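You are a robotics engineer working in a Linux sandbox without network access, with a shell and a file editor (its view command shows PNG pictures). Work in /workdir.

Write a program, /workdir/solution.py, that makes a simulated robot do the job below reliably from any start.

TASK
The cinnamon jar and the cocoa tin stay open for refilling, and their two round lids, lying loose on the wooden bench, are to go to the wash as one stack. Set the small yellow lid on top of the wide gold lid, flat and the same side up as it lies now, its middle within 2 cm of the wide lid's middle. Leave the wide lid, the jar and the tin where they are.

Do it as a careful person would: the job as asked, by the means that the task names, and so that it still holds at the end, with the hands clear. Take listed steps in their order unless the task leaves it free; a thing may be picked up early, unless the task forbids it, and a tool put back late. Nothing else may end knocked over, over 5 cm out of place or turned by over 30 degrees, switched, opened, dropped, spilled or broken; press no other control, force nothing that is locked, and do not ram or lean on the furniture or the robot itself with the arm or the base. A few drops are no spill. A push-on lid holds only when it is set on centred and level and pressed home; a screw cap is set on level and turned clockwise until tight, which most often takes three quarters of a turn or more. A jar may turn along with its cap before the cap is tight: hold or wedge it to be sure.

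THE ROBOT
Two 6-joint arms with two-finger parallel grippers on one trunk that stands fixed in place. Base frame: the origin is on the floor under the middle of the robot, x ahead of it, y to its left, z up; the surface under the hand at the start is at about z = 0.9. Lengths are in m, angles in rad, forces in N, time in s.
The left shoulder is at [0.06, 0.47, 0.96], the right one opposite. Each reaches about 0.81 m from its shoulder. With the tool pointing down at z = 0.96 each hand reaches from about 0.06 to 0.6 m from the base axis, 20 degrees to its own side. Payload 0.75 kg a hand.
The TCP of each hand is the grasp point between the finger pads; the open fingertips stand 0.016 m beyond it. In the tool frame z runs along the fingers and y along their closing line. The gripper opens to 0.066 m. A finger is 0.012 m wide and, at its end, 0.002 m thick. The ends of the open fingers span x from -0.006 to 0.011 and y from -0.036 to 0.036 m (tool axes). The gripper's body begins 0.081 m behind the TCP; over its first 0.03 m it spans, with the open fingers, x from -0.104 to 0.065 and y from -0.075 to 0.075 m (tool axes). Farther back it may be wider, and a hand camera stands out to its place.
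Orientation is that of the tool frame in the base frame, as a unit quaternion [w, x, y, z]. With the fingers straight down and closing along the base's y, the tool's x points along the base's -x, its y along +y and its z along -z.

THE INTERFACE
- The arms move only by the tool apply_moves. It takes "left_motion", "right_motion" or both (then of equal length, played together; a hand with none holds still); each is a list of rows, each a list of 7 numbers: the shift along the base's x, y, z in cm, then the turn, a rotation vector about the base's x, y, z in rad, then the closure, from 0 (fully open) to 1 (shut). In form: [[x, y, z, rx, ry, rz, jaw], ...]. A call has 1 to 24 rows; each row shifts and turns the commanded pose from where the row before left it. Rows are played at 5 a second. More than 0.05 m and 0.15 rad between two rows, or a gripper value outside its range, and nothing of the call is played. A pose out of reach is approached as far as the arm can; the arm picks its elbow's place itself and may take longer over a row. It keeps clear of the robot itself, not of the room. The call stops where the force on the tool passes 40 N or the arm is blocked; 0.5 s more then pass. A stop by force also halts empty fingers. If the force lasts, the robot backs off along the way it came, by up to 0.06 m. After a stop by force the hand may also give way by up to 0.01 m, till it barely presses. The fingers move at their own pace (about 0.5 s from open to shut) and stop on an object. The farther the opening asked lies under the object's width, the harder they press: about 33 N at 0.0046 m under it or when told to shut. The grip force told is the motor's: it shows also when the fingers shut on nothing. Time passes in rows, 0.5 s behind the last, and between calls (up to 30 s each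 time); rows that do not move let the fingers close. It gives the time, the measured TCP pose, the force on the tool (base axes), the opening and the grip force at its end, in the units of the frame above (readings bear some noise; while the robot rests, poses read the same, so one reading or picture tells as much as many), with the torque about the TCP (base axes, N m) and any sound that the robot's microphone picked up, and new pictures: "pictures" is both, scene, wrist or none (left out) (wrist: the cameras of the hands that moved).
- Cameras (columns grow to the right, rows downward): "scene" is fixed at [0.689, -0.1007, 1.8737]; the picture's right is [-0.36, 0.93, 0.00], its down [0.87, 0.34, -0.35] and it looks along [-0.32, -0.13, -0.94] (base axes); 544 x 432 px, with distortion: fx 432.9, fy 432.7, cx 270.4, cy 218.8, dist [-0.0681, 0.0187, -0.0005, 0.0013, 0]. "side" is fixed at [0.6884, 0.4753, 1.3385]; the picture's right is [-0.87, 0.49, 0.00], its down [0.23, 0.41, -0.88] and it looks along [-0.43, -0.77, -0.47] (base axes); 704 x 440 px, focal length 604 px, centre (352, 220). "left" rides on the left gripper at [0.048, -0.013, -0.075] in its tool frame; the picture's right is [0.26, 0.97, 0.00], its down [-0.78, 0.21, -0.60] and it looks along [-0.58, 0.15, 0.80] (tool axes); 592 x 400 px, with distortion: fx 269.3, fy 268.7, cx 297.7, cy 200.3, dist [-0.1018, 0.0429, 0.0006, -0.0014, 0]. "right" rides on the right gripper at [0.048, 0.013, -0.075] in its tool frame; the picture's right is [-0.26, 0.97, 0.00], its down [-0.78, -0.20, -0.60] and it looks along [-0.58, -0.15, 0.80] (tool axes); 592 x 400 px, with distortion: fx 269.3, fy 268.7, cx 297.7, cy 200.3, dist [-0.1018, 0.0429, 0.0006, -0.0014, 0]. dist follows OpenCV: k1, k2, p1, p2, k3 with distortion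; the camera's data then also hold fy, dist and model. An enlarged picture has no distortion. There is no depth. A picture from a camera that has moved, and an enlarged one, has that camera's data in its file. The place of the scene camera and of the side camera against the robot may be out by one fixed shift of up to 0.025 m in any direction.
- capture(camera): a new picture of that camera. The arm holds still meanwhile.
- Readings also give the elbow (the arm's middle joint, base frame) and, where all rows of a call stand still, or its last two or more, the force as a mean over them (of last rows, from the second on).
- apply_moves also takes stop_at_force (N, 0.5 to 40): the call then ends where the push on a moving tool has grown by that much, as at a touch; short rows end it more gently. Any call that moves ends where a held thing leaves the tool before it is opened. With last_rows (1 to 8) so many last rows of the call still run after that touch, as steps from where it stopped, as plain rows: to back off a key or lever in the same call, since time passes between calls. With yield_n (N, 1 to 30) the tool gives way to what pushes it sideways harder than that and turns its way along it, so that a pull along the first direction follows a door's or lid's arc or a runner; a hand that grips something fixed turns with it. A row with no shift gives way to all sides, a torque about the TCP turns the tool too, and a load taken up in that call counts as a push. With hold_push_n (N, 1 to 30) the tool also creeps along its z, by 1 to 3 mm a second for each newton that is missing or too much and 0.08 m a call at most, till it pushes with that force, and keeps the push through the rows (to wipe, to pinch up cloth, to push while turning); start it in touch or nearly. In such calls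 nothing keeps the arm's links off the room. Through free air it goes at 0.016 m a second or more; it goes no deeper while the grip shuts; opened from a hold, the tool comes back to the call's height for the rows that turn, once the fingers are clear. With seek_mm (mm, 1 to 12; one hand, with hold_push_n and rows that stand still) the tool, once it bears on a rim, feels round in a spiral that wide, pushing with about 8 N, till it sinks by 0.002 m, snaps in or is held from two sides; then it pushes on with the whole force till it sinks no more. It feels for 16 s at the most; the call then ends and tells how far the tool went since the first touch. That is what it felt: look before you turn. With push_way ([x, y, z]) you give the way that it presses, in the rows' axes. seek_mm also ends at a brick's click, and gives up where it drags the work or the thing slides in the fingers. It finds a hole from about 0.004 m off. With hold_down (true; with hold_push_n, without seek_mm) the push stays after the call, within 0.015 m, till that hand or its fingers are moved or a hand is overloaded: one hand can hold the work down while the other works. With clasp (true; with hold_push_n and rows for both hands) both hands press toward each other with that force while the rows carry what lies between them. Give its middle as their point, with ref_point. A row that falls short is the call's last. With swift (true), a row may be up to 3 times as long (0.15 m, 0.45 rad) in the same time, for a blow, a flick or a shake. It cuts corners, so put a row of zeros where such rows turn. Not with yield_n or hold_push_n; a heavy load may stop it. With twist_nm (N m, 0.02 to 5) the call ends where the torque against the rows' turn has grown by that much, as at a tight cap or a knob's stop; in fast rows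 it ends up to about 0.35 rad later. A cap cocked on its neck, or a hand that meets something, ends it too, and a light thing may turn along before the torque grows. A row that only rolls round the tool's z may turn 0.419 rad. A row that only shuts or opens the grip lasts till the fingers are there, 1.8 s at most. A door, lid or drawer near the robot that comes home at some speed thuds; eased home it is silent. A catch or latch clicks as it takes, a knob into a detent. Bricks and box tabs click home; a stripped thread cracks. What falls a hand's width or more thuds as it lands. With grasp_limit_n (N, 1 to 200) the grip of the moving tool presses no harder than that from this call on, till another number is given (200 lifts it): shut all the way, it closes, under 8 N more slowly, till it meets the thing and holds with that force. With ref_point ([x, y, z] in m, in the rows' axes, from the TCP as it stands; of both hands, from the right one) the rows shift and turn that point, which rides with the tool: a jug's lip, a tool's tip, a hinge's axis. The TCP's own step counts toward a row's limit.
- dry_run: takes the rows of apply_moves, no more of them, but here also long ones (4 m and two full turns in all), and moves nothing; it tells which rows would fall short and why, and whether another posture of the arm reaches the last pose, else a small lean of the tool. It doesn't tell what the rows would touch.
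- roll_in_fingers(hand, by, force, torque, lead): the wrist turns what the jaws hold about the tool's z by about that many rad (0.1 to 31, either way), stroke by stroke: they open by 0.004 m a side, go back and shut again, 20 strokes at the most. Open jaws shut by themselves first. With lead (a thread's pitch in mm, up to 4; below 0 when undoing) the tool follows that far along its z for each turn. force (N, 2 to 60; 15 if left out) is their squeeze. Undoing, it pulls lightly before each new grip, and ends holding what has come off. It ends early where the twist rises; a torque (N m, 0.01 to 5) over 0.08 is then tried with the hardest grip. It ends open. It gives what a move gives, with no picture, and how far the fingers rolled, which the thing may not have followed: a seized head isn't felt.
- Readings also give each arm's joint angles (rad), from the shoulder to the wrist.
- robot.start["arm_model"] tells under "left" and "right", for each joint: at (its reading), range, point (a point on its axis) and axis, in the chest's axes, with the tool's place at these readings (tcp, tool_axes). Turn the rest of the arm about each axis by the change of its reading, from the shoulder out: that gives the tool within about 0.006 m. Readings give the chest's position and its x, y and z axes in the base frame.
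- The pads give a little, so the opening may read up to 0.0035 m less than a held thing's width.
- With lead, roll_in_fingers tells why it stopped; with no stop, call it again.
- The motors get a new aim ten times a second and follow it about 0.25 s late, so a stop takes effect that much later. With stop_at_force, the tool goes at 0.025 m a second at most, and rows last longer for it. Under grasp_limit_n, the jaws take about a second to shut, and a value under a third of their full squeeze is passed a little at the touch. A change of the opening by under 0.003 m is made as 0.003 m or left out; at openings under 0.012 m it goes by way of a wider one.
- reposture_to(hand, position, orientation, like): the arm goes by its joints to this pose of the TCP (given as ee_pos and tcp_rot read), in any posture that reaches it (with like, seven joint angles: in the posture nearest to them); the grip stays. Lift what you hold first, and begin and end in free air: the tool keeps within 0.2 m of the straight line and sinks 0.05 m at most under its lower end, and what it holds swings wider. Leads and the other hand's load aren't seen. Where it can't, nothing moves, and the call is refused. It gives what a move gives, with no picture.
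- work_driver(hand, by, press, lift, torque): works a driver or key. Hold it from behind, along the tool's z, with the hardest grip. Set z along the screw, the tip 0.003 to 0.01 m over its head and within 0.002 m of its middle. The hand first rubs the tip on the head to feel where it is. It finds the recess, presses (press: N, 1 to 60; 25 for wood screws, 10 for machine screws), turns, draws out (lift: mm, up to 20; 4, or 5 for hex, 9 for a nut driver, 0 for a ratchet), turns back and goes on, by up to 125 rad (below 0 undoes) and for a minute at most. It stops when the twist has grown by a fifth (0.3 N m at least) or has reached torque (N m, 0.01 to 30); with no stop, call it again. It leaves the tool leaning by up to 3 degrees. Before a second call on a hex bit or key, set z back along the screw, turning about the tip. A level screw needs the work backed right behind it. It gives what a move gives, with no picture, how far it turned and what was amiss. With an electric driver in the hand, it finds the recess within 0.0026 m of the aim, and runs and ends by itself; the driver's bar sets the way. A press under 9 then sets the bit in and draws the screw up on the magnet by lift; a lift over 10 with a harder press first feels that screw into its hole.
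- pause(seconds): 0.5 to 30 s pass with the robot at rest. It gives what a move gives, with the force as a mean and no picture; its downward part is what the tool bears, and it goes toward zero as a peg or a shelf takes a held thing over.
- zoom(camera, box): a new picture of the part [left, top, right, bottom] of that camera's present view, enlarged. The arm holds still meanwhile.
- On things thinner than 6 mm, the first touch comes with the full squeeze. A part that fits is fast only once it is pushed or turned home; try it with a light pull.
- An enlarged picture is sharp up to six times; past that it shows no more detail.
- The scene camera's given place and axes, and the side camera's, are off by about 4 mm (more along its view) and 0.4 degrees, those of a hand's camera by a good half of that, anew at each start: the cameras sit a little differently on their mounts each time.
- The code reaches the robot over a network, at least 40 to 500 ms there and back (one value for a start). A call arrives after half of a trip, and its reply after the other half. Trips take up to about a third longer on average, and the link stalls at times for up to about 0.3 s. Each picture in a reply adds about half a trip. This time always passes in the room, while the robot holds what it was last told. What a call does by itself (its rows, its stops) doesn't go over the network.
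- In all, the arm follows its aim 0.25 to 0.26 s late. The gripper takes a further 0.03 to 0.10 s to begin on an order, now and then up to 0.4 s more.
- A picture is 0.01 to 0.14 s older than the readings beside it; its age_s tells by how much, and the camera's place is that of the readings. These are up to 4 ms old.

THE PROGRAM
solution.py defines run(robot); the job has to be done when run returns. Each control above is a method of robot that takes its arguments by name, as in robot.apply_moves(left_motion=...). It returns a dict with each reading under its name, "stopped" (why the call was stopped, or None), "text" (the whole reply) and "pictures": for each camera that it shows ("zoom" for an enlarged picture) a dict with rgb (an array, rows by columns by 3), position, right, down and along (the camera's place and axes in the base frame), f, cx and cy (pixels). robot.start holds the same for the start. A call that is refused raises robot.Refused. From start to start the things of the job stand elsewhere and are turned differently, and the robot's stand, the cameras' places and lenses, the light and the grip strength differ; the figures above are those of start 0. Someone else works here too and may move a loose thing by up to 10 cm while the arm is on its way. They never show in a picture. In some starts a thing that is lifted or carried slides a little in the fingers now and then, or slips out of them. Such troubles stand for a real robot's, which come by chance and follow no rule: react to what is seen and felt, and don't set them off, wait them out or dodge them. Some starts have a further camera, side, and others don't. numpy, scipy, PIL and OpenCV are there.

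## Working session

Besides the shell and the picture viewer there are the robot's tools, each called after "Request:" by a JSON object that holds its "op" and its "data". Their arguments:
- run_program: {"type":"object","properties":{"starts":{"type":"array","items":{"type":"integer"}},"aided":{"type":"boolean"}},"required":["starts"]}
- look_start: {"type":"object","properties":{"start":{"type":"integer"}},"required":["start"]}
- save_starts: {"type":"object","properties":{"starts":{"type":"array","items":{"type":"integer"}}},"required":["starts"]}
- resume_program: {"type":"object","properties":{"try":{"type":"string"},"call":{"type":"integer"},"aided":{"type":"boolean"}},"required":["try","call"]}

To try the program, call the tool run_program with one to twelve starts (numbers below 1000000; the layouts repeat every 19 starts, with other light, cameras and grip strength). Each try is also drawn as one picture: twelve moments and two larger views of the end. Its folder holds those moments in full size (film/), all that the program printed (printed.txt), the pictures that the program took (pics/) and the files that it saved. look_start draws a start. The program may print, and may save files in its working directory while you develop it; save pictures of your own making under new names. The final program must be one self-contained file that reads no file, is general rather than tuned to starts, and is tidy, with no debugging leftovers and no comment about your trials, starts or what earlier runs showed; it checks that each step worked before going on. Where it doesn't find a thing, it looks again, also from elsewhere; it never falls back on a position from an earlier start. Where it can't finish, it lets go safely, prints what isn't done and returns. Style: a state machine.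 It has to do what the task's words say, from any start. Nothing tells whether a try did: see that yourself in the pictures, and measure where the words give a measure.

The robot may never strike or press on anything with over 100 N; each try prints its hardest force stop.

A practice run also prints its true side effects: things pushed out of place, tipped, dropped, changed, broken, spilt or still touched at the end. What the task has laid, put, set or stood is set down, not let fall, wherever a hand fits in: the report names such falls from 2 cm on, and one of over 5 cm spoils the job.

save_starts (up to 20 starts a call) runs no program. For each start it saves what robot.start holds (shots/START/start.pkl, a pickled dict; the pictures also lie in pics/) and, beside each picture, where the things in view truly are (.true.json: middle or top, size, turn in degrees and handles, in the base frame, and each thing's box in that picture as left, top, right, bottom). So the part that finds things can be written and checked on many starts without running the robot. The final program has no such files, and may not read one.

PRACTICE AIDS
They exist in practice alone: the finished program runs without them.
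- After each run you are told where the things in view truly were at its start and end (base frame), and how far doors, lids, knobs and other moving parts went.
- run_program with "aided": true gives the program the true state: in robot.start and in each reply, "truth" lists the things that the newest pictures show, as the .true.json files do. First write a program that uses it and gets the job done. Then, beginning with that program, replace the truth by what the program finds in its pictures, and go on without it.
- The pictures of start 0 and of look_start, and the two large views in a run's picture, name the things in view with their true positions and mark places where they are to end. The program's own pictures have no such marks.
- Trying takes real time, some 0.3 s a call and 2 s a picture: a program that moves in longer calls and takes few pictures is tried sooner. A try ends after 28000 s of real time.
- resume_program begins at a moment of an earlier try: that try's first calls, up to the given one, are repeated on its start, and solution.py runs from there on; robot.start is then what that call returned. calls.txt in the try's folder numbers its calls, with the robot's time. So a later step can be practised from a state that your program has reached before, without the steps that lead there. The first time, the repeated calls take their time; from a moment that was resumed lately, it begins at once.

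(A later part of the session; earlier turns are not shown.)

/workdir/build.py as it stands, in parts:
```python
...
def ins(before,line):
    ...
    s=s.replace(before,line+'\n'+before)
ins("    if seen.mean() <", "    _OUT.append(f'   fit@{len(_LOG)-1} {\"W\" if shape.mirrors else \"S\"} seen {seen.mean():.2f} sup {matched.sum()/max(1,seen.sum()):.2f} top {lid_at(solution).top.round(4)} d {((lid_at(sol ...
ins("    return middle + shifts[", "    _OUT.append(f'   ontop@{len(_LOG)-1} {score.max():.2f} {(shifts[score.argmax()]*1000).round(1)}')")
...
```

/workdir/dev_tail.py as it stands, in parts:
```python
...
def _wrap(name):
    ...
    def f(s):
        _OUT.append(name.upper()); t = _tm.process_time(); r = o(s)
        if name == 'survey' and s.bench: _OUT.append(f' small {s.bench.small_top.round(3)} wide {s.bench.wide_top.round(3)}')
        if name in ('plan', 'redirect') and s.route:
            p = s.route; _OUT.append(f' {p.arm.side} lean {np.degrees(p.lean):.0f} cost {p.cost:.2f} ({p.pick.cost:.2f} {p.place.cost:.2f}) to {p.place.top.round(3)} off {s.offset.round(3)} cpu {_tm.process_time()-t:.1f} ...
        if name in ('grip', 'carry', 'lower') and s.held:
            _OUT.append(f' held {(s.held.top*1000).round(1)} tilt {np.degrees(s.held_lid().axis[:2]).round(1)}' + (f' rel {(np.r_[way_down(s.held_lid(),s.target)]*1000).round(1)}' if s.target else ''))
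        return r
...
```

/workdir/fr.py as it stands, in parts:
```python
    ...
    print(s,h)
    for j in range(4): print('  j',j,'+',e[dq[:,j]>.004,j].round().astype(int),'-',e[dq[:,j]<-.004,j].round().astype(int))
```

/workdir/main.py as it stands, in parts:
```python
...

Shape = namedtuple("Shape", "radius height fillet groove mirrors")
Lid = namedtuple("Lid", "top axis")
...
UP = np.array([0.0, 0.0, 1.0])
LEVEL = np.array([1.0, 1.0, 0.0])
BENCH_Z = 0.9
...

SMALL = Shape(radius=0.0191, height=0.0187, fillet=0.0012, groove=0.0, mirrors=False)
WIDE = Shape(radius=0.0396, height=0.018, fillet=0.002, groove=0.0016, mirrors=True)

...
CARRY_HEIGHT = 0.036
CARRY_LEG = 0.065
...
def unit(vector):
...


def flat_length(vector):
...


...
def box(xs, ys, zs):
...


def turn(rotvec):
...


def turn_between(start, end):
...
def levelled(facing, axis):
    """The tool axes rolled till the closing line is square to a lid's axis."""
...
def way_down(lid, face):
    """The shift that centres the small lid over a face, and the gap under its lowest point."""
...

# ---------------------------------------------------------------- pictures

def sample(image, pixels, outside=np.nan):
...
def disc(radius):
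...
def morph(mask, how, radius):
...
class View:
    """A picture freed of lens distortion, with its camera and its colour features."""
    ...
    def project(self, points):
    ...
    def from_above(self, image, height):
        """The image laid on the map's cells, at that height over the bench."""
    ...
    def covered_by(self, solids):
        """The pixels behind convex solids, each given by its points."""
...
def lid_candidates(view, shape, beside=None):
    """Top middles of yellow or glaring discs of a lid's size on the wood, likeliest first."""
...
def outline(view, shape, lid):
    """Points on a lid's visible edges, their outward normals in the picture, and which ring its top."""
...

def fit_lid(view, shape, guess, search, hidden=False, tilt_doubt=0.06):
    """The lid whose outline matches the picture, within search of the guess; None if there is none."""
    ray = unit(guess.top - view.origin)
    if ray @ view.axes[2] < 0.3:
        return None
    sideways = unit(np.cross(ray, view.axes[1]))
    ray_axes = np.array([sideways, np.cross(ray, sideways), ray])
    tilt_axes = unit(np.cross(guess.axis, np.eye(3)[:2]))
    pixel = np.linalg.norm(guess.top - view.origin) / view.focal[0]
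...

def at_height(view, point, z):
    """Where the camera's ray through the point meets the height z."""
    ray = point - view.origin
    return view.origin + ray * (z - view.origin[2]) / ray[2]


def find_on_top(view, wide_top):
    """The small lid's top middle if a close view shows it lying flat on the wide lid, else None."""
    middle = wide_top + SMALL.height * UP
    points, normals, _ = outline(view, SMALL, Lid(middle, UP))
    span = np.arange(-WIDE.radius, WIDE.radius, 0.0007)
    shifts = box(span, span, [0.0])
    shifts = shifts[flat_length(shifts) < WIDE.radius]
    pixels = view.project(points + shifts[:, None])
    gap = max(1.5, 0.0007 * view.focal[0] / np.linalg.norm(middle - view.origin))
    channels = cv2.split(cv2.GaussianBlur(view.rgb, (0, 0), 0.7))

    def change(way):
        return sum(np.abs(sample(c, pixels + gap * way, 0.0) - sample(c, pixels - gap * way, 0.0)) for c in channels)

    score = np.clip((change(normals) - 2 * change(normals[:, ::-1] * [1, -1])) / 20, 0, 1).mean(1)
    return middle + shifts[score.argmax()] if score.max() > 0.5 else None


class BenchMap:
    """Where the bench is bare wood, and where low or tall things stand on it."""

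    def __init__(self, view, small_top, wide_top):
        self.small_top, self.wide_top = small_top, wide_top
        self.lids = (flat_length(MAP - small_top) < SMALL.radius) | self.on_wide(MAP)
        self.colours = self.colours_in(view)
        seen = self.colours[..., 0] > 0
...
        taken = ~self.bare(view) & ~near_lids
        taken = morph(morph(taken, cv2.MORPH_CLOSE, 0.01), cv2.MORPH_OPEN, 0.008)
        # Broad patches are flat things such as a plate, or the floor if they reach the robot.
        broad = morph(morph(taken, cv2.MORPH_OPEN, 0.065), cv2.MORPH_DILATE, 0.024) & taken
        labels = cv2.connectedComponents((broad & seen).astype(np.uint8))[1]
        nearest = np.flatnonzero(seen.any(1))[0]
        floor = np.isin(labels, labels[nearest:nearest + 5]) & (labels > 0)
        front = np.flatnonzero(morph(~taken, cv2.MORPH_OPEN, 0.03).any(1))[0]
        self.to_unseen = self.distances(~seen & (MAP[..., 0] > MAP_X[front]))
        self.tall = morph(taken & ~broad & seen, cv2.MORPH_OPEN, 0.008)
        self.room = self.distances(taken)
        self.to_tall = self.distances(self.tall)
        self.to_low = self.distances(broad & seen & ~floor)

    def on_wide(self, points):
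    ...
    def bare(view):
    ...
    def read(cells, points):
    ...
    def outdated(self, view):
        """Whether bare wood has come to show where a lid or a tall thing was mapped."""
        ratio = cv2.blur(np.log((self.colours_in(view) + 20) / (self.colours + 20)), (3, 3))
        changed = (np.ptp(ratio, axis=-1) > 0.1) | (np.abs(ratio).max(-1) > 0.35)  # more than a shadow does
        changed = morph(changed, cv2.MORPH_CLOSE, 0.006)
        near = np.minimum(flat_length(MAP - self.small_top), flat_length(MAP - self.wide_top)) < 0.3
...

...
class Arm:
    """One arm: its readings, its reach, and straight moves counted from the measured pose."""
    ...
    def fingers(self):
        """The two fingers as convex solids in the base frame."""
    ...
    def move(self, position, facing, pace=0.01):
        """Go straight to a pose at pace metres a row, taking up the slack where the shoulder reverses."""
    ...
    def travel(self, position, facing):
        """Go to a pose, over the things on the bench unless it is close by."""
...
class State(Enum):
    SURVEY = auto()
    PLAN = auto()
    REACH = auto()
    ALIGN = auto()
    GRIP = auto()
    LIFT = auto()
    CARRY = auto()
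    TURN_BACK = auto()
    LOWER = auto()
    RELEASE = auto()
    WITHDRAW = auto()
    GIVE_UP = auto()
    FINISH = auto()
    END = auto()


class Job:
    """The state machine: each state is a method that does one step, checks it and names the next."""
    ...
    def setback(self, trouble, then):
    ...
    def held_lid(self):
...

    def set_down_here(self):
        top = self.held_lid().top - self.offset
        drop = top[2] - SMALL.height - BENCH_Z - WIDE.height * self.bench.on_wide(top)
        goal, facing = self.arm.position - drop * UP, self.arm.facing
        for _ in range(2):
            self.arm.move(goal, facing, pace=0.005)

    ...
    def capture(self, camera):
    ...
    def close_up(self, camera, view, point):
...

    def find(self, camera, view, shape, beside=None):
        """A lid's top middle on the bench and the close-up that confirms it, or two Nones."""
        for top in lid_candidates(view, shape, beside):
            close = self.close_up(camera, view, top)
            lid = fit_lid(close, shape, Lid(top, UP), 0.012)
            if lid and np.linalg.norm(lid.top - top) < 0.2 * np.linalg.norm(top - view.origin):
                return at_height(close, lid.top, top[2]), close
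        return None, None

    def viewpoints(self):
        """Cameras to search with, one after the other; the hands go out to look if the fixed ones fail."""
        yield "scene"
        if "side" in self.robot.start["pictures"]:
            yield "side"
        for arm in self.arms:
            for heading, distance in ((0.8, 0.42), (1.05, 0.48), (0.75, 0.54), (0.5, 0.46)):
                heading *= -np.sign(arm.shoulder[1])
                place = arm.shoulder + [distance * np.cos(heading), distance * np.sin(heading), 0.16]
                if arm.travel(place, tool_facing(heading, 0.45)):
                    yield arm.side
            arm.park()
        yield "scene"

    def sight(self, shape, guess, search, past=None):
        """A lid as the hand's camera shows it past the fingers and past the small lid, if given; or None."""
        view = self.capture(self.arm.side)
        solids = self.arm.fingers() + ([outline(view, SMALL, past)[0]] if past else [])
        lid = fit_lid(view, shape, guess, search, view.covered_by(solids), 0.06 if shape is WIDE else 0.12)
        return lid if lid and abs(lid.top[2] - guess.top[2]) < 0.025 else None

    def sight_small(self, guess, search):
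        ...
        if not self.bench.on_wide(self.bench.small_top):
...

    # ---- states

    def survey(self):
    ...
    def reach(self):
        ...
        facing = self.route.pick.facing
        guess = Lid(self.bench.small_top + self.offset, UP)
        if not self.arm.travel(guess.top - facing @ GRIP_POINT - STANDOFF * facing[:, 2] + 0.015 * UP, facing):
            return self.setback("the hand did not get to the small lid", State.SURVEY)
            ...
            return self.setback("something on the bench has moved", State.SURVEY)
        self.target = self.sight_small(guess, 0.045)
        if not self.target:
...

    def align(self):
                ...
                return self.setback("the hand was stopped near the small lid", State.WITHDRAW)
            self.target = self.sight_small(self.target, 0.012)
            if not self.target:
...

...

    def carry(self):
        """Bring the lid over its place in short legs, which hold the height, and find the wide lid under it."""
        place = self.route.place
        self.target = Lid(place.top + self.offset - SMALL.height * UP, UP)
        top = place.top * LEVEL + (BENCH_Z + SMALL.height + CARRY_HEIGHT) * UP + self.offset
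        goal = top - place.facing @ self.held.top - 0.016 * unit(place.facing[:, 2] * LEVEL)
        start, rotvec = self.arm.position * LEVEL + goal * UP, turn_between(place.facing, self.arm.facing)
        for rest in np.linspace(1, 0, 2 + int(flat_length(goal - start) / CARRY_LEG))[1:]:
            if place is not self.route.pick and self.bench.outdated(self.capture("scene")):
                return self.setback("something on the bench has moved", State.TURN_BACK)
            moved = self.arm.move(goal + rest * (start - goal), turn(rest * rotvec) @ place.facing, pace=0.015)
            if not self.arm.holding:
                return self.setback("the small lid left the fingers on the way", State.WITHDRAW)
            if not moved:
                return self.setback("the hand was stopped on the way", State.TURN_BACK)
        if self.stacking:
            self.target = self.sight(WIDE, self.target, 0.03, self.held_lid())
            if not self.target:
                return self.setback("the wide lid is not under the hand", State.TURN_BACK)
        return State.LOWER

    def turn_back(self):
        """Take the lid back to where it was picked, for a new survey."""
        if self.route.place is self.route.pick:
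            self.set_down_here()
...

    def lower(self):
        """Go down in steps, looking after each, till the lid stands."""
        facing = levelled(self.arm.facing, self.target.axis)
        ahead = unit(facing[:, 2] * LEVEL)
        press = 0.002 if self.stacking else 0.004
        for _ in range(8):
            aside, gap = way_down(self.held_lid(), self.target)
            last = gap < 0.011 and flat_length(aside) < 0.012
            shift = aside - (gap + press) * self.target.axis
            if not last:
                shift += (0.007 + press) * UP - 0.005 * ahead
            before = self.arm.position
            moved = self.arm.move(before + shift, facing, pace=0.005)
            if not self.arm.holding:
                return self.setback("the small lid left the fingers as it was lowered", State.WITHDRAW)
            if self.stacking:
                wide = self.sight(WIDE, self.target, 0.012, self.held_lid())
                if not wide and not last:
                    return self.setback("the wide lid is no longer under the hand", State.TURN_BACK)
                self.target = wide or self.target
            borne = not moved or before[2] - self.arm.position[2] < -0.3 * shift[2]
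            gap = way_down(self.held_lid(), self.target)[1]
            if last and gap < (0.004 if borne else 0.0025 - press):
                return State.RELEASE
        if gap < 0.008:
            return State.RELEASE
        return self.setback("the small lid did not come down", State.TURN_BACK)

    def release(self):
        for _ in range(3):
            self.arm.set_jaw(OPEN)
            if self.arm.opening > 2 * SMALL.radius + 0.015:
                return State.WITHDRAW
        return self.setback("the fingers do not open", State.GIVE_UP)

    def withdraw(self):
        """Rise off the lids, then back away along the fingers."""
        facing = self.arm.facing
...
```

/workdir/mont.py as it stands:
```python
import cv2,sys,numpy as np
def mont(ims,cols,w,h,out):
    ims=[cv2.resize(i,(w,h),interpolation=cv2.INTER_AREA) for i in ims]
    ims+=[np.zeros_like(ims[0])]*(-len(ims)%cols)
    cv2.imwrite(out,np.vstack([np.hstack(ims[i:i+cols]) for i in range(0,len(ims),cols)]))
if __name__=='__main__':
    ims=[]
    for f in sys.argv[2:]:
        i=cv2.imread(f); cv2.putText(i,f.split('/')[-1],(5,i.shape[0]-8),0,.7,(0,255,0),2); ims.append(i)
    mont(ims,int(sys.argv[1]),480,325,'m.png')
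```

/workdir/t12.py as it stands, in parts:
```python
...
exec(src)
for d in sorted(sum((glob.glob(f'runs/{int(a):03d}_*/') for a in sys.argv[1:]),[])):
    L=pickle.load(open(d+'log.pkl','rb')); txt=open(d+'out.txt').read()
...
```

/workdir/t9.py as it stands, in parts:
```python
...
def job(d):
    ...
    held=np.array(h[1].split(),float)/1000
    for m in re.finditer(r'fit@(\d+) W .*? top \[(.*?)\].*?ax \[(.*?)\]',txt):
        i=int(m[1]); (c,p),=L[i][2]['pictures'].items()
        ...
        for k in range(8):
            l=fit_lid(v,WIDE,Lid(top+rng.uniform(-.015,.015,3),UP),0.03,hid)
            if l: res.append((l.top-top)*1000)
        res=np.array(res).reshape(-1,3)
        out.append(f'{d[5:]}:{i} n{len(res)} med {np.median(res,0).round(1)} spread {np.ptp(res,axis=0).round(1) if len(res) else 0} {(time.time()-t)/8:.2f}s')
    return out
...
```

```bash
cd /workdir && sh -c "grep -v '^  [0-9]' runs/010_start25/out.txt | head -24 | cut -c1-125"; echo; awk '/^WITHDRAW/{n++} n>=1' runs/010_start23/out.txt | grep -v '^  [0-9]' | head -52 | cut -c1-125; cat > tr.py <<'EOF'
import pickle,sys
for a in sys.argv[1:]:
    n,s=a.split('_'); L=pickle.load(open(f'runs/{int(n):03d}_start{s}/log.pkl','rb')); last={}
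    print(a,end=': ')
    for i,l in enumerate(L):
        for t in l[2].get('truth') or []:
            if t['name']=='lid':
                k='W' if max(t['size'])>.06 else 'S'; v=(t['centre'],t.get('tilt'))
                if last.get(k)!=v and (k=='W' or v[1] or v[0][2]<.93): print(i,k,*v,end='; ')
                last[k]=v
    print()
EOF
python3 tr.py 10_22 10_23
```

```text
SURVEY
   fit@13 W seen 1.00 sup 0.97 top [0.5312 0.0728 0.928 ] d [-8.8  6.8 10. ] ax [-0.8  3.7]
   ontop@13 0.35 [-21.4 -10.2   0. ]
   fit@18 W seen 1.00 sup 0.93 top [0.521  0.0745 0.9218] d [-3.   0.5  3.8] ax [-0.3  3.3]
   ontop@18 0.35 [-11.6 -13.7   0. ]
   fit@19 S seen 1.00 sup 0.97 top [ 0.4466 -0.0965  0.9313] d [-7.4  9.5 12.6] ax [2.7 0.4]
 small [ 0.457 -0.108  0.919] wide [0.525 0.074 0.918]
PLAN
 right lean 46 cost 39.65 (7.12 9.86) to [0.525 0.074 0.937] off [0. 0. 0.] cpu 1.1
REACH
   fit@27 S seen 1.00 sup 0.96 top [ 0.4444 -0.0955  0.91  ] d [-12.8  12.2  -8.7] ax [1.2 3.9]
PLAN
 right lean 46 cost 38.90 (7.04 9.78) to [0.525 0.074 0.937] off [-0.013  0.012 -0.009] cpu 1.1
REACH
   fit@30 S seen 1.00 sup 0.99 top [ 0.4442 -0.0952  0.9102] d [-0.1  0.3  0.2] ax [0.8 4. ]
ALIGN
   fit@32 S seen 1.00 sup 1.00 top [ 0.4448 -0.0924  0.9125] d [0.6 2.9 2.2] ax [0.9 3.6]
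   fit@34 S seen 1.00 sup 1.00 top [ 0.4454 -0.0917  0.9137] d [0.6 0.7 1.3] ax [0.8 3.4]
   fit@36 S seen 1.00 sup 0.89 top [ 0.4453 -0.0906  0.9142] d [-0.1  1.   0.5] ax [0.9 3.4]
   fit@38 S seen 1.00 sup 0.89 top [ 0.4457 -0.091   0.9148] d [ 0.4 -0.4  0.5] ax [1.1 3.1]
GRIP
 held [-1.1  0.   5.7] tilt [1.1 3.1] rel [ -1.4  -1.8   0.1 -18.5]
LIFT
CARRY

WITHDRAW
SURVEY
   fit@47 W seen 1.00 sup 0.88 top [0.5343 0.0172 0.9165] d [ 0.3 -0.8 -1.5] ax [-2.5  1.1]
   ontop@47 0.39 [-20.7   1.7   0. ]
   fit@48 S seen 1.00 sup 0.75 top [ 0.5033 -0.0357  0.9615] d [-8.7 -3.7 42.8] ax [-11.2  -3.9]
 small [ 0.512 -0.032  0.919] wide [0.534 0.017 0.918]
PLAN
 right lean 37 cost 1.84 (1.03 0.10) to [0.534 0.017 0.937] off [-0.003  0.    -0.001] cpu 0.1
REACH
   fit@53 S seen 1.00 sup 0.61 top [ 0.5162 -0.0179  0.9214] d [ 6.7 13.6  3.6] ax [ 2.5 -9.9]
PLAN
 right lean 40 cost 1.53 (1.19 0.34) to [0.534 0.017 0.937] off [0.004 0.014 0.003] cpu 0.0
REACH
   fit@56 S seen 1.00 sup 0.61 top [ 0.5146 -0.0195  0.9225] d [-1.6 -1.6  1.1] ax [ 0.1 -7.7]
ALIGN
   fit@58 S seen 1.00 sup 0.53 top [ 0.5194 -0.0219  0.9293] d [ 4.8 -2.4  6.8] ax [ 3. -5.]
WITHDRAW
SURVEY
   fit@65 W seen 1.00 sup 0.88 top [0.5342 0.0172 0.9172] d [ 0.2 -0.8 -0.8] ax [-2.3  1.4]
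   ontop@65 0.39 [-20.7   1.    0. ]
   fit@66 S seen 1.00 sup 0.57 top [ 0.4985 -0.0373  0.9858] d [-13.5  -5.3  67.1] ax [ 0.5 -3.7]
 small [ 0.512 -0.031  0.919] wide [0.534 0.017 0.918]
PLAN
 right lean 40 cost 3.02 (2.05 0.28) to [0.534 0.017 0.937] off [0.002 0.012 0.004] cpu 0.1
REACH
   fit@71 S seen 1.00 sup 1.00 top [ 0.5076 -0.0272  0.9308] d [-7.2 -8.5  8.3] ax [-11.3 -28.3]
PLAN
 right lean 37 cost 2.04 (1.81 0.23) to [0.534 0.017 0.937] off [-0.005  0.004  0.012] cpu 0.1
REACH
   fit@74 S seen 1.00 sup 1.00 top [ 0.5066 -0.0265  0.9301] d [-1.   0.7 -0.7] ax [-10.4 -28.8]
ALIGN
   fit@76 S seen 1.00 sup 0.75 top [ 0.509  -0.0283  0.9278] d [ 2.4 -1.8 -2.3] ax [-11.9 -29.4]
   fit@78 S seen 1.00 sup 0.77 top [ 0.5102 -0.0323  0.9311] d [ 1.3 -4.   3.3] ax [ -9.3 -25.1]
   fit@80 S seen 1.00 sup 0.73 top [ 0.5099 -0.0326  0.9303] d [-0.3 -0.2 -0.7] ax [-11.8 -27.6]
   fit@82 S seen 1.00 sup 0.58 top [ 0.5088 -0.0336  0.9307] d [-1.1 -1.   0.4] ax [-15.6 -26.1]
GRIP
 held [-1.   0.   4.1] tilt [-15.9 -26.4] rel [ -1.4  -1.6  -1.3 -19.2]
LIFT
CARRY
   fit@88 W seen 0.65 sup 0.95 top [0.529  0.0181 0.9172] d [ -1.5   3.8 -12.8] ax [ 3.3 -0.2]
 held [-1.   0.   4.1] tilt [-25.9 -16.4] rel [ 4.2 11.8 -0.2 31.7]
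LOWER
   fit@90 W seen 0.65 sup 0.95 top [0.5302 0.0174 0.9173] d [ 1.2 -0.7  0. ] ax [3.3 0. ]
   fit@92 W seen 0.55 sup 1.00 top [0.5308 0.0175 0.9177] d [0.6 0.1 0.5] ax [ 3.1 -0.3]
   fit@94 W seen 0.52 sup 0.97 top [0.5349 0.0207 0.9175] d [ 4.1  3.2 -0.2] ax [ 3.  -0.3]
   fit@96 W seen 0.52 sup 0.97 top [0.5402 0.0257 0.9174] d [ 5.4  5.  -0.2] ax [ 3.2 -0. ]
 held [-1.   0.   4.1] tilt [-23.7 -19. ] rel [ 5.2  3.7 -0.3  1.3]
RELEASE
WITHDRAW
SURVEY
   fit@104 W seen 1.00 sup 1.00 top [0.5435 0.0256 0.9158] d [-0.5 -0.4 -2.2] ax [-2.5  0.4]
   ontop@104 0.85 [-6.  -1.8  0. ]
10_22: 0 S [0.4, -0.14, 0.909] 0; 0 W [0.48, 0.03, 0.909] 0; 28 S [0.396, -0.136, 0.91] 0; 31 S [0.421, -0.085, 0.947] 1; 33 S [0.444, -0.031, 0.945] 3; 35 S [0.466, 0.021, 0.944] 5; 37 S [0.455, -0.005, 0.947] 5; 38 S [0.457, -0.009, 0.95] 5; 39 S [0.455, -0.008, 0.937] 5; 40 S [0.455, -0.009, 0.928] 4; 41 S [0.454, -0.012, 0.919] 40; 68 S [0.45, -0.007, 0.921] 42; 68 W [0.479, 0.031, 0.909] 0; 69 S [0.452, -0.005, 0.948] 41; 70 S [0.452, -0.005, 0.961] 43; 71 S [0.453, -0.006, 0.961] 43; 72 S [0.468, 0.021, 0.964] 44; 74 S [0.464, 0.028, 0.949] 43; 76 S [0.469, 0.029, 0.938] 43; 76 W [0.482, 0.033, 0.909] 0; 78 S [0.479, 0.037, 0.927] 0; 
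10_23: 0 S [0.45, -0.14, 0.909] 0; 0 W [0.53, 0.03, 0.909] 0; 28 S [0.449, -0.138, 0.909] 0; 29 S [0.45, -0.139, 0.94] 1; 32 S [0.473, -0.088, 0.947] 1; 34 S [0.497, -0.035, 0.943] 3; 36 S [0.518, 0.017, 0.942] 7; 38 S [0.51, -0.012, 0.943] 8; 39 S [0.51, -0.016, 0.947] 7; 40 S [0.508, -0.018, 0.919] 36; 83 S [0.509, -0.018, 0.919] 36; 84 S [0.509, -0.017, 0.943] 33; 85 S [0.51, -0.017, 0.954] 34; 86 S [0.51, -0.017, 0.955] 34; 87 S [0.52, 0.015, 0.968] 36; 89 S [0.517, 0.027, 0.947] 36; 90 S [0.517, 0.027, 0.946] 36; 91 S [0.52, 0.023, 0.94] 36; 93 S [0.523, 0.026, 0.937] 36; 93 W [0.533, 0.033, 0.909] 0; 94 W [0.534, 0.033, 0.909] 0; 95 S [0.528, 0.031, 0.937] 36; 95 W [0.539, 0.038, 0.909] 0; 96 S [0.529, 0.031, 0.937] 36; 97 S [0.534, 0.036, 0.927] 0; 
```

```bash
cd /workdir && python3 - <<'EOF'
s=open('/workdir/main.py').read()
def rep(a,b):
    global s
    assert s.count(a)==1,(s.count(a),a)
    s=s.replace(a,b)
def between(a,b,new):
    global s
    i=s.index(a); j=s.index(b,i) if b else len(s); s=s[:i]+new+s[j:]
between("def fit_lid(","def at_height(",'''class OutlineFit:
    """Matches a lid's outline to the colour edges of one picture, near a given point."""

    def __init__(self, view, shape, near, hidden=False):
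        self.view, self.shape = view, shape
        self.ray = unit(near - view.origin)
        self.pixel = np.linalg.norm(near - view.origin) / view.focal[0]
        # Closing wipes out the groove in the wide lid's top, which would pass for its edge.
        self.hue, self.greenness = (cv2.morphologyEx(image, cv2.MORPH_CLOSE, disc(shape.groove / self.pixel))
                                    for image in (np.maximum(view.hue, view.glare * np.float32(0.9)), view.greenness))
        self.hue[cv2.dilate((view.dark | hidden).astype(np.uint8), np.ones((3, 3), np.uint8)) > 0] = np.nan

    def best(self, guesses, search):
        """The lid that matches best within search of one of the guesses; None if none matches."""
        if self.ray @ self.view.axes[2] < 0.3:
            return None
        depths = (0.0, -0.02, 0.02) if search > 0.015 else (-0.008, 0.008)
        fits = [self.refine(Lid(top + depth * self.ray, axis), search) for top, axis in guesses for depth in depths]
        lid, seen, matched = max(fits, key=self.merit)
        return lid if seen.mean() > 0.35 and matched.sum() > 0.55 * seen.sum() else None

    def refine(self, guess, search):
        lid = self.scan(guess, search)
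        for _ in range(2):
            lid = self.scan(lid, 0.005)
            for width in (7.0, 4.0, 3.0):
                lid, seen, matched = self.snap(lid, width, guess.axis)
        return lid, seen, matched

    def merit(self, fit):
        lid, seen, matched = fit
        score = matched - 0.5 * seen
        if self.shape.mirrors:
            points, normals, _ = outline(self.view, self.shape, lid)
            score -= seen * sample(self.view.yellow, self.view.project(points) + 0.003 / self.pixel * normals, 0.0)
        return score.mean()

    def contrast(self, pixels, normals, on_top, gap):
        inner, outer = pixels - gap * normals, pixels + gap * normals
        return (np.where(on_top, 0.5, 1.5) * (sample(self.hue, inner) - sample(self.hue, outer))
                + 0.7 * on_top * (sample(self.greenness, inner) - sample(self.greenness, outer)))

    def scan(self, lid, extent):
        """The lid shifted to the best place on a grid of that extent across the line of sight."""
        points, normals, on_top = outline(self.view, self.shape, lid)
        step = max(1.5 * self.pixel, extent / 16)
        span = np.arange(-int(extent / step), int(extent / step) + 1) * step
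        sideways = unit(np.cross(self.ray, self.view.axes[1]))
        shifts = box(span, span, np.linspace(-0.01, 0.01, 7)) @ [sideways, np.cross(self.ray, sideways), self.ray]
        strength = self.contrast(self.view.project(points + shifts[:, None]), normals, on_top, 1 + step / self.pixel)
        return Lid(lid.top + shifts[np.nansum(np.clip(strength, -0.1, 0.1), 1).argmax()], lid.axis)

    def snap(self, lid, width, likely_axis):
        """The lid drawn to edges within width pixels, which outline points are seen, and which match."""
        points, normals, on_top = outline(self.view, self.shape, lid)
        offsets = np.arange(-width, width + 0.01, 0.25)
        probes = self.view.project(points) + offsets[:, None, None] * normals
        strength = np.mean([self.contrast(probes + aside * normals[:, ::-1] * [1, -1], normals, on_top, 1.5)
                            for aside in (-1.5, 0.0, 1.5)], 0)
        seen = np.isfinite(strength).all(0)
        strength = np.nan_to_num(strength)
        best = strength.argmax(0)
        edges = probes[best, np.arange(len(best))]
        weight = np.clip(strength.max(0) / 0.08, 0, 1) * seen * (np.abs(offsets[best]) < width)
        tilts = self.shape.tilt_doubt * unit(np.cross(lid.axis, np.eye(3)[:2]))

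        def changed(x):
            return Lid(lid.top + 1e-3 * x[:3], unit(lid.axis + x[3:] @ tilts))

        def misfit(x):
            top, axis = changed(x)
            moved = top + (points - lid.top) @ turn(np.cross(lid.axis, axis)).T
            return np.sum((self.view.project(moved) - edges) * normals, 1)

        def residuals(x):
            return np.r_[weight * misfit(x), x[:3] / 50, (changed(x).axis - likely_axis) / self.shape.tilt_doubt]

        change = least_squares(residuals, np.zeros(5), loss="cauchy").x
        return changed(change), seen, (weight > 0.5) & (np.abs(misfit(change)) < 1.8)


def postures(top, wide_top):
    """How a lid seen at this place on the bench may lie: flat, or leaning on the wide lid's rim."""
    lids = [Lid(top, UP)]
    if wide_top is not None and flat_length(top - wide_top) < WIDE.radius + SMALL.radius + 0.01:
        outward = unit((top - wide_top) * LEVEL)
        lids += [Lid(top + 0.008 * UP, np.cos(tilt) * UP + np.sin(tilt) * outward) for tilt in (0.55, 0.8)]
    return lids


''')
rep('"radius height fillet groove mirrors"','"radius height fillet groove mirrors tilt_doubt"')
rep("mirrors=False)","mirrors=False, tilt_doubt=0.1)"); rep("mirrors=True)","mirrors=True, tilt_doubt=0.06)")
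between("    def find(self","    def viewpoints",'''    def find(self, camera, view, shape, wide_top=None):
        """A lid on the bench and the close-up that confirms it, or two Nones."""
        for top in lid_candidates(view, shape, wide_top):
            close, guesses = self.close_up(camera, view, top), postures(top, wide_top)
            lid = OutlineFit(close, shape, top).best(guesses, 0.012)
            if lid and np.linalg.norm(lid.top - top) < 0.2 * np.linalg.norm(top - view.origin):
                posture = max(guesses, key=lambda guess: guess.axis @ lid.axis)
                return Lid(at_height(close, lid.top, posture.top[2]), posture.axis), close
        return None, None

''')
between("    def sight(self","    # ---- states",'''    def sight(self, shape, guesses, search, past=None):
        """A lid as the hand's camera shows it past the fingers and past the small lid, if given; or None."""
        view, near = self.capture(self.arm.side), guesses[0].top
        solids = self.arm.fingers() + ([outline(view, SMALL, past)[0]] if past else [])
        lid = OutlineFit(view, shape, near, view.covered_by(solids)).best(guesses, search)
        return lid if lid and abs(lid.top[2] - near[2]) < 0.025 else None

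    def sight_small(self, guesses, search):
        """On gold the small lid has too little contrast, so there its place follows from the wide lid's."""
        if not self.bench.on_wide(self.bench.small_top):
            return self.sight(SMALL, guesses, search)
        guess, perch = guesses[0], self.bench.small_top - self.bench.wide_top
        wide = self.sight(WIDE, [Lid(guess.top - perch, guess.axis)], search, guess)
        return wide and Lid(wide.top + turn(np.cross(UP, wide.axis)) @ perch, wide.axis)

''')
rep('''        """A lid on the bench and the close-up that confirms it, or two Nones."""''','''        """A lid's top middle on the bench and the close-up that confirms it, or two Nones."""''')
rep("return Lid(at_height(close, lid.top, posture.top[2]), posture.axis), close","return at_height(close, lid.top, posture.top[2]), close")
rep('''        guess = Lid(self.bench.small_top + self.offset, UP)
        if not self.arm.travel(guess.top - facing''','''        top = self.bench.small_top + self.offset
        if not self.arm.travel(top - facing''')
rep("self.sight_small(guess, 0.045)","self.sight_small(postures(top, self.bench.wide_top + self.offset), 0.045)")
rep("self.sight_small(self.target, 0.012)","self.sight_small([self.target], 0.012)")
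rep("self.sight(WIDE, self.target, 0.03,","self.sight(WIDE, [self.target], 0.03,")
between("    def lower(self","    def release",'''    def lower(self):
        """Centre the lid close over its place, looking after each step."""
        facing = levelled(self.arm.facing, self.target.axis)
        for _ in range(5):
            aside, gap = way_down(self.held_lid(), self.target)
            if gap < 0.012 and flat_length(aside) < 0.008:
                return State.SET_DOWN
            # Staying a little short lets the elbow keep its direction in the last step.
            shift = aside - 0.003 * unit(facing[:, 2] * LEVEL) - (gap - 0.008) * self.target.axis
            self.arm.move(self.arm.position + shift, facing, pace=0.005)
            if not self.arm.holding:
                return self.setback("the small lid left the fingers as it was lowered", State.WITHDRAW)
            if self.stacking:
                self.target = self.sight(WIDE, [self.target], 0.012, self.held_lid())
                if not self.target:
                    return self.setback("the wide lid is no longer under the hand", State.TURN_BACK)
        return self.setback("the hand did not settle over the place", State.TURN_BACK)

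    def set_down(self):
        """Close the last gap; only the first step goes sideways too, so as not to drag the wide lid."""
        facing = self.arm.facing
        aside, gap = way_down(self.held_lid(), self.target)
        for step in range(5):
            shift = aside * (step == 0 and gap > 0.003) - (gap + 0.0005) * self.target.axis
            before = gap
            self.arm.move(self.arm.position + shift, facing, pace=0.004)
            if not self.arm.holding:
                return self.setback("the small lid left the fingers as it was set down", State.WITHDRAW)
            if self.stacking:
                self.target = self.sight(WIDE, [self.target], 0.012, self.held_lid()) or self.target
            aside, gap = way_down(self.held_lid(), self.target)
            borne = step > 0 and 0.7 * before < gap < 0.008
            if gap < 0.0015 or borne:
                return State.RELEASE
        return self.setback("the small lid did not come down", State.TURN_BACK)

''')
rep("    RELEASE = auto()\n","    SET_DOWN = auto()\n    RELEASE = auto()\n")
s=s.replace("set_down_here","sink_in_place")
rep('''        near_lids = morph(self.lids, cv2.MORPH_DILATE, 0.014)
        taken = ~self.bare(view) & ~near_lids
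''','''        gold = view.from_above(view.yellow, WIDE.height) > 0.99
        gold = morph(gold, cv2.MORPH_OPEN, 0.008) & morph(self.lids, cv2.MORPH_DILATE, 0.04)
        self.covered = ~self.bare(view)
        taken = self.covered & ~morph(self.lids | gold, cv2.MORPH_DILATE, 0.014)
''')
rep('''        return morph((self.lids | self.tall) & near & changed & self.bare(view), cv2.MORPH_OPEN, 0.008).any()''',
'''        mapped = (self.lids | self.tall) & morph(self.covered, cv2.MORPH_CLOSE, 0.01)
        return morph(mapped & near & changed & self.bare(view), cv2.MORPH_OPEN, 0.008).any()''')
open('/workdir/main.py','w').write(s)
t=open('/workdir/build.py').read()
i=t.index('ins("    if seen.mean()'); j=t.index('\n',i)
t=t[:i]+'''ins("        return lid if seen.mean() >", "        _OUT.append(f'   fit@{len(_LOG)-1} {\\"W\\" if self.shape.mirrors else \\"S\\"} seen {seen.mean():.2f} sup {matched.sum()/max(1,seen.sum()):.2f} top {lid.top.round(4)} d {((lid.top-guesses[0].top)*1000).round(1)} ax {np.degrees(lid.axis[:2]).round(1)}')")'''+t[j:]
open('/workdir/build.py','w').write(t)
t=open('/workdir/dev_tail.py').read().replace("'carry', 'lower')","'carry', 'lower', 'set_down')"); open('/workdir/dev_tail.py','w').write(t)
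t=open('/workdir/t9.py').read().replace("l=fit_lid(v,WIDE,Lid(top+rng.uniform(-.015,.015,3),UP),0.03,hid)","g=top+rng.uniform(-.015,.015,3); l=OutlineFit(v,WIDE,g,hid).best([Lid(g,UP)],0.03)").replace("range(8)","range(4)").replace("        out.append(f'","        if len(res)<4 or np.ptp(res,axis=0).max()>2 or np.abs(res).max()>3: out.append(f'"); open('/workdir/t9.py','w').write(t)
EOF
python3 t9.py 'runs/00[678]*'
cat > t15.py <<'EOF'
# held-lid outline (from the grip) drawn on the last picture before release
from main import *
import pickle,re,sys,glob
from mont import mont
class Rb: pass
ims=[]
for d in sorted(sum((glob.glob(f'runs/{int(a):03d}_*/') for a in sys.argv[1:]),[])):
    L=pickle.load(open(d+'log.pkl','rb')); t=open(d+'out.txt').read(); r=Rb(); r.start=L[0][2]
    if 'CARRY' not in t: continue
    c=t[t.rindex('CARRY'):]; m=re.search(r'fit@(\d+) W',c); h=re.search(r' held \[(.*?)\] tilt \[(.*?)\]',c); i=int(m[1])
    (cam,p),=L[i][2]['pictures'].items()
    if cam=='zoom': continue
    v=View(p); a=Arm(r,cam); a.reply=L[i-1][2]
    lid=Lid(a.position+a.facing@np.array(h[1].split(),float)/1000,unit(np.r_[np.radians(np.array(h[2].split(),float)),1]))
    im=cv2.resize(v.rgb[:,:,::-1].astype(np.uint8),None,fx=2,fy=2)
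    for q in v.project(outline(v,SMALL,lid)[0])[::2]: cv2.circle(im,(int(q[0]*2+.5),int(q[1]*2+.5)),2,(255,0,0),-1)
    im=im[120:420,440:760].copy(); cv2.putText(im,d.split('start')[1][:-1],(5,290),0,1,(0,255,0),2); ims.append(im)
mont(ims,7,192,180,'m.png')
EOF
python3 t15.py 7 8
```

```text
006_start13:29 n4 med [-3.6  0.8  7.5] spread [1.4 0.1 0.1] 0.33s
006_start13:31 n4 med [ 0.4 -0.1 -0.5] spread [5.3 0.7 5.8] 0.43s
006_start15:32 n4 med [-7.1 -3.7  4.6] spread [0.1 0.1 0.1] 0.41s
008_start101:36 n4 med [-0. -0. -0.] spread [1.1 1.3 2.5] 0.41s
008_start31337:36 n4 med [ 0.5 -0.8 -1.4] spread [1.6 1.1 2.8] 0.35s
008_start8:87 n4 med [-0.1  0.   0. ] spread [3.  5.4 5.8] 0.40s
008_start8:89 n4 med [-2.4  5.1  5.1] spread [0. 0. 0.] 0.44s
```

View /workdir/m.png

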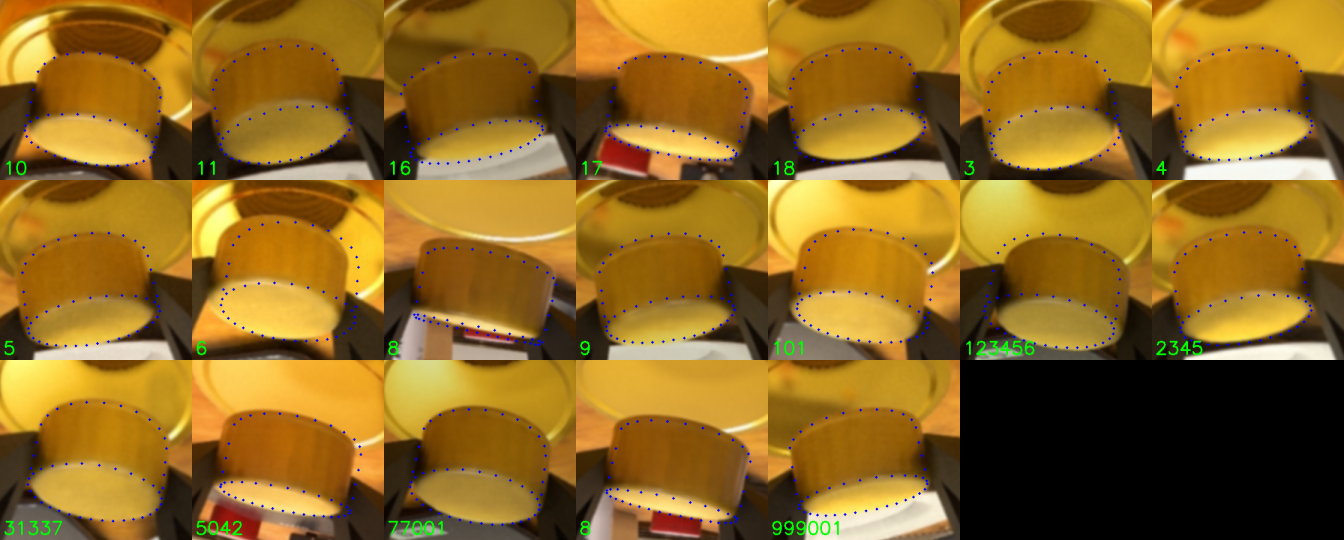

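```bash
cd /workdir && python3 - <<'EOF'
s=open('/workdir/main.py').read()
def rep(a,b):
    global s
    assert s.count(a)==1,(s.count(a),a)
    s=s.replace(a,b)
def between(a,b,new):
    global s
    i=s.index(a); j=s.index(b,i) if b else len(s); s=s[:i]+new+s[j:]
between("def find_on_top(","class BenchMap",'''def match_edges(view, lid, shifts):
    """The small lid's top after the shift that lays its outline on edges of any colour; None if none does."""
    points, normals, _ = outline(view, SMALL, lid)
    pixels = view.project(points + shifts[:, None])
    gap = max(1.5, 0.0007 * view.focal[0] / np.linalg.norm(lid.top - view.origin))
    channels = cv2.split(cv2.GaussianBlur(view.rgb, (0, 0), 0.7))

    def change(way):
        return sum(np.abs(sample(c, pixels + gap * way, 0.0) - sample(c, pixels - gap * way, 0.0)) for c in channels)

    score = np.clip((change(normals) - 2 * change(normals[:, ::-1] * [1, -1])) / 20, 0, 1).mean(1)
    return lid.top + shifts[score.argmax()] if score.max() > 0.5 else None


def find_on_top(view, wide_top):
    """The small lid's top middle if a close view shows it lying flat on the wide lid, else None."""
    span = np.arange(-WIDE.radius, WIDE.radius, 0.0007)
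    shifts = box(span, span, [0.0])
    return match_edges(view, Lid(wide_top + SMALL.height * UP, UP), shifts[flat_length(shifts) < WIDE.radius])


''')
rep('''    def sight(self, shape, guesses''','''    def follow_slide(self):
        """Measure anew how the small lid sits in the fingers: how high, and how far to the side."""
        lid, facing = self.held_lid(), self.arm.facing
        shifts = box(np.arange(-0.004, 0.004, 0.0005), np.arange(-0.012, 0.004, 0.0005), [-0.002, 0.0, 0.002, 0.005])
        ways = np.array([facing[:, 1], UP, np.cross(facing[:, 1], UP)])
        top = match_edges(self.capture(self.arm.side), lid, shifts @ ways)
        if top is not None:
            self.held = self.held._replace(top=(top - self.arm.position) @ facing)

    def sight(self, shape, guesses''')
open('/workdir/main.py','w').write(s)
t=open('/workdir/build.py').read().replace("    return middle + shifts[","    return lid.top + shifts[score"); open('/workdir/build.py','w').write(t)
EOF
cat > t16.py <<'EOF'
import pickle,re,sys,glob
src=open('main.py').read().replace("    return lid.top + shifts[score","    SC.append(round(float(score.max()),2))\n    return lid.top + shifts[score")
SC=[]; exec(src)
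class Rb: pass
for d in sorted(sum((glob.glob(f'runs/{int(a):03d}_*/') for a in sys.argv[1:]),[])):
    L=pickle.load(open(d+'log.pkl','rb')); t=open(d+'out.txt').read(); r=Rb(); r.start=L[0][2]
    if 'CARRY' not in t: continue
    c=t[t.rindex('CARRY'):t.rindex('RELEASE')]; h=re.search(r' held \[(.*?)\] tilt \[(.*?)\]',c); out=[]; SC.clear()
    for m in list(re.finditer(r'fit@(\d+) W',c))[:2]:
        i=int(m[1]); (cam,p),=L[i][2]['pictures'].items()
        j=Job(r); j.arm=Arm(r,cam); j.arm.reply=L[i-1][2]; j.capture=lambda c:View(p); R=j.arm.facing
        h0=np.array(h[1].split(),float)/1000
        for e in (0,.007):
            j.held=Lid(h0+e*UP@R,unit(np.r_[np.radians(np.array(h[2].split(),float)),1])@R); j.follow_slide()
            x=R@(j.held.top-h0); out.append(f'({x@R[:,1]*1e3:.1f} {x[2]*1e3:.1f} {x@np.cross(R[:,1],UP)*1e3:.0f})')
    print(d[9:-1],*out,SC[::2])
EOF
python3 t16.py 7 8
```

```text
start10 (0.0 0.0 0) (0.0 0.0 0) (0.1 -1.5 2) (0.1 -1.5 2) [0.84, 0.74]
start11 (0.0 -0.5 -2) (0.0 -0.5 -2) (-0.5 -0.5 -2) (-0.5 -0.5 -2) [0.67, 0.71]
start16 (1.5 -0.5 -0) (1.5 -0.5 -0) (1.5 -0.5 -0) (1.5 -1.0 -0) [0.77, 0.76]
start17 (0.0 -0.5 -2) (1.0 -0.0 -2) (0.0 -0.5 -2) (0.5 -0.5 -2) [0.88, 0.82]
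start18 (0.0 -0.5 -2) (0.0 -0.5 -2) (0.5 -0.0 -2) (0.0 -0.0 -2) [0.82, 0.77]
start3 (-1.0 0.5 -2) (-1.0 0.5 -2) (-1.6 -1.1 0) (-1.6 -1.1 0) [0.69, 0.72]
start4 (0.0 0.0 -2) (-0.5 0.5 -2) (-0.0 -0.5 -0) (-0.0 -0.5 -0) [0.79, 0.78]
start5 (-1.5 -0.5 0) (-1.5 -0.5 0) (-0.5 -0.5 0) (-1.5 -0.5 0) [0.8, 0.76]
start6 (-4.0 -0.0 0) (-4.0 -0.0 0) (-4.0 0.6 -0) (-4.0 1.1 -0) [0.85, 0.85]
start8 (-1.5 -1.5 0) (-1.4 -2.5 2) (-0.2 -2.4 2) (-1.9 -0.8 -2) [0.8, 0.64]
start9 (-1.0 0.5 -0) (-1.0 0.5 -0) (-0.5 0.5 -0) (-1.0 0.4 -0) [0.72, 0.71]
start101 (-2.0 0.5 -0) (-2.0 0.5 -0) (-3.0 0.2 2) (-3.0 0.2 2) [0.84, 0.73]
start123456 (3.0 -1.5 2) (3.0 -1.5 2) (1.6 -1.1 2) (1.6 -1.1 2) [0.86, 0.68]
start2345 (0.5 -0.5 -2) (-0.0 -0.5 -2) (0.5 -1.0 -2) (1.0 -0.5 -2) [0.76, 0.78]
start31337 (-0.5 0.5 -2) (0.0 0.5 -2) (-0.5 0.5 -2) (-1.0 0.1 -2) [0.79, 0.69]
start5042 (-2.5 -0.0 -0) (-2.5 -0.5 -0) (-3.0 0.5 -2) (-3.0 -0.5 -0) [0.91, 0.91]
start77001 (1.0 -0.5 -0) (1.0 -0.5 -0) (-0.4 -1.5 0) (-0.4 -1.0 0) [0.83, 0.7]
start8 (-1.0 -0.5 -0) (-1.0 -0.5 -0) (-0.8 -2.4 2) (-0.8 -2.4 2) [0.85, 0.66]
start999001 (1.0 -0.0 0) (1.0 -0.0 0) (1.0 -0.0 -0) (1.0 -0.0 -0) [0.81, 0.8]
```

```bash
cd /workdir && python3 - <<'EOF'
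s=open('/workdir/main.py').read()
def rep(a,b):
    global s
    assert s.count(a)==1,(s.count(a),a)
    s=s.replace(a,b)
def between(a,b,new):
    global s
    i=s.index(a); j=s.index(b,i) if b else len(s); s=s[:i]+new+s[j:]
between("    def carry(self","    def turn_back",'''    def carry(self):
        """Bring the lid over its place in short legs, which hold the height, and find the wide lid under it."""
        place = self.route.place
        goal = (place.top * LEVEL + (BENCH_Z + SMALL.height + CARRY_HEIGHT) * UP + self.offset
                - 0.016 * unit(place.facing[:, 2] * LEVEL))
        way_back, turn_back = (self.held_lid().top - goal) * LEVEL, turn_between(place.facing, self.arm.facing)
        for rest in np.linspace(1, 0, 2 + int(flat_length(way_back) / CARRY_LEG))[1:]:
            if place is not self.route.pick and self.bench.outdated(self.capture("scene")):
                return self.setback("something on the bench has moved", State.TURN_BACK)
            facing = turn(rest * turn_back) @ place.facing
            moved = self.arm.move(goal + rest * way_back - facing @ self.held.top, facing, pace=0.015)
            if not self.arm.holding:
                return self.setback("the small lid left the fingers on the way", State.WITHDRAW)
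            if not moved:
                return self.setback("the hand was stopped on the way", State.TURN_BACK)
            self.follow_slide()
        self.target = Lid(place.top + self.offset - SMALL.height * UP, UP)
        if self.stacking:
            self.target = self.sight(WIDE, [self.target], 0.03, self.held_lid())
            if not self.target:
                return self.setback("the wide lid is not under the hand", State.TURN_BACK)
        return State.LOWER

''')
rep('''as it was lowered", State.WITHDRAW)
''','''as it was lowered", State.WITHDRAW)
            self.follow_slide()
''')
open('/workdir/main.py','w').write(s)
EOF
python3 mkfault.py 22=drop,-22,-49 23=drop,-23,-52 24=drop,-24,-55 25=blind,scene,side 26=fake,-30,-85 27=put,-30,-95 28=put,20,97 5056=put,-20,-95 && python3 build.py x_fault.py
```

```text
(no output)
```

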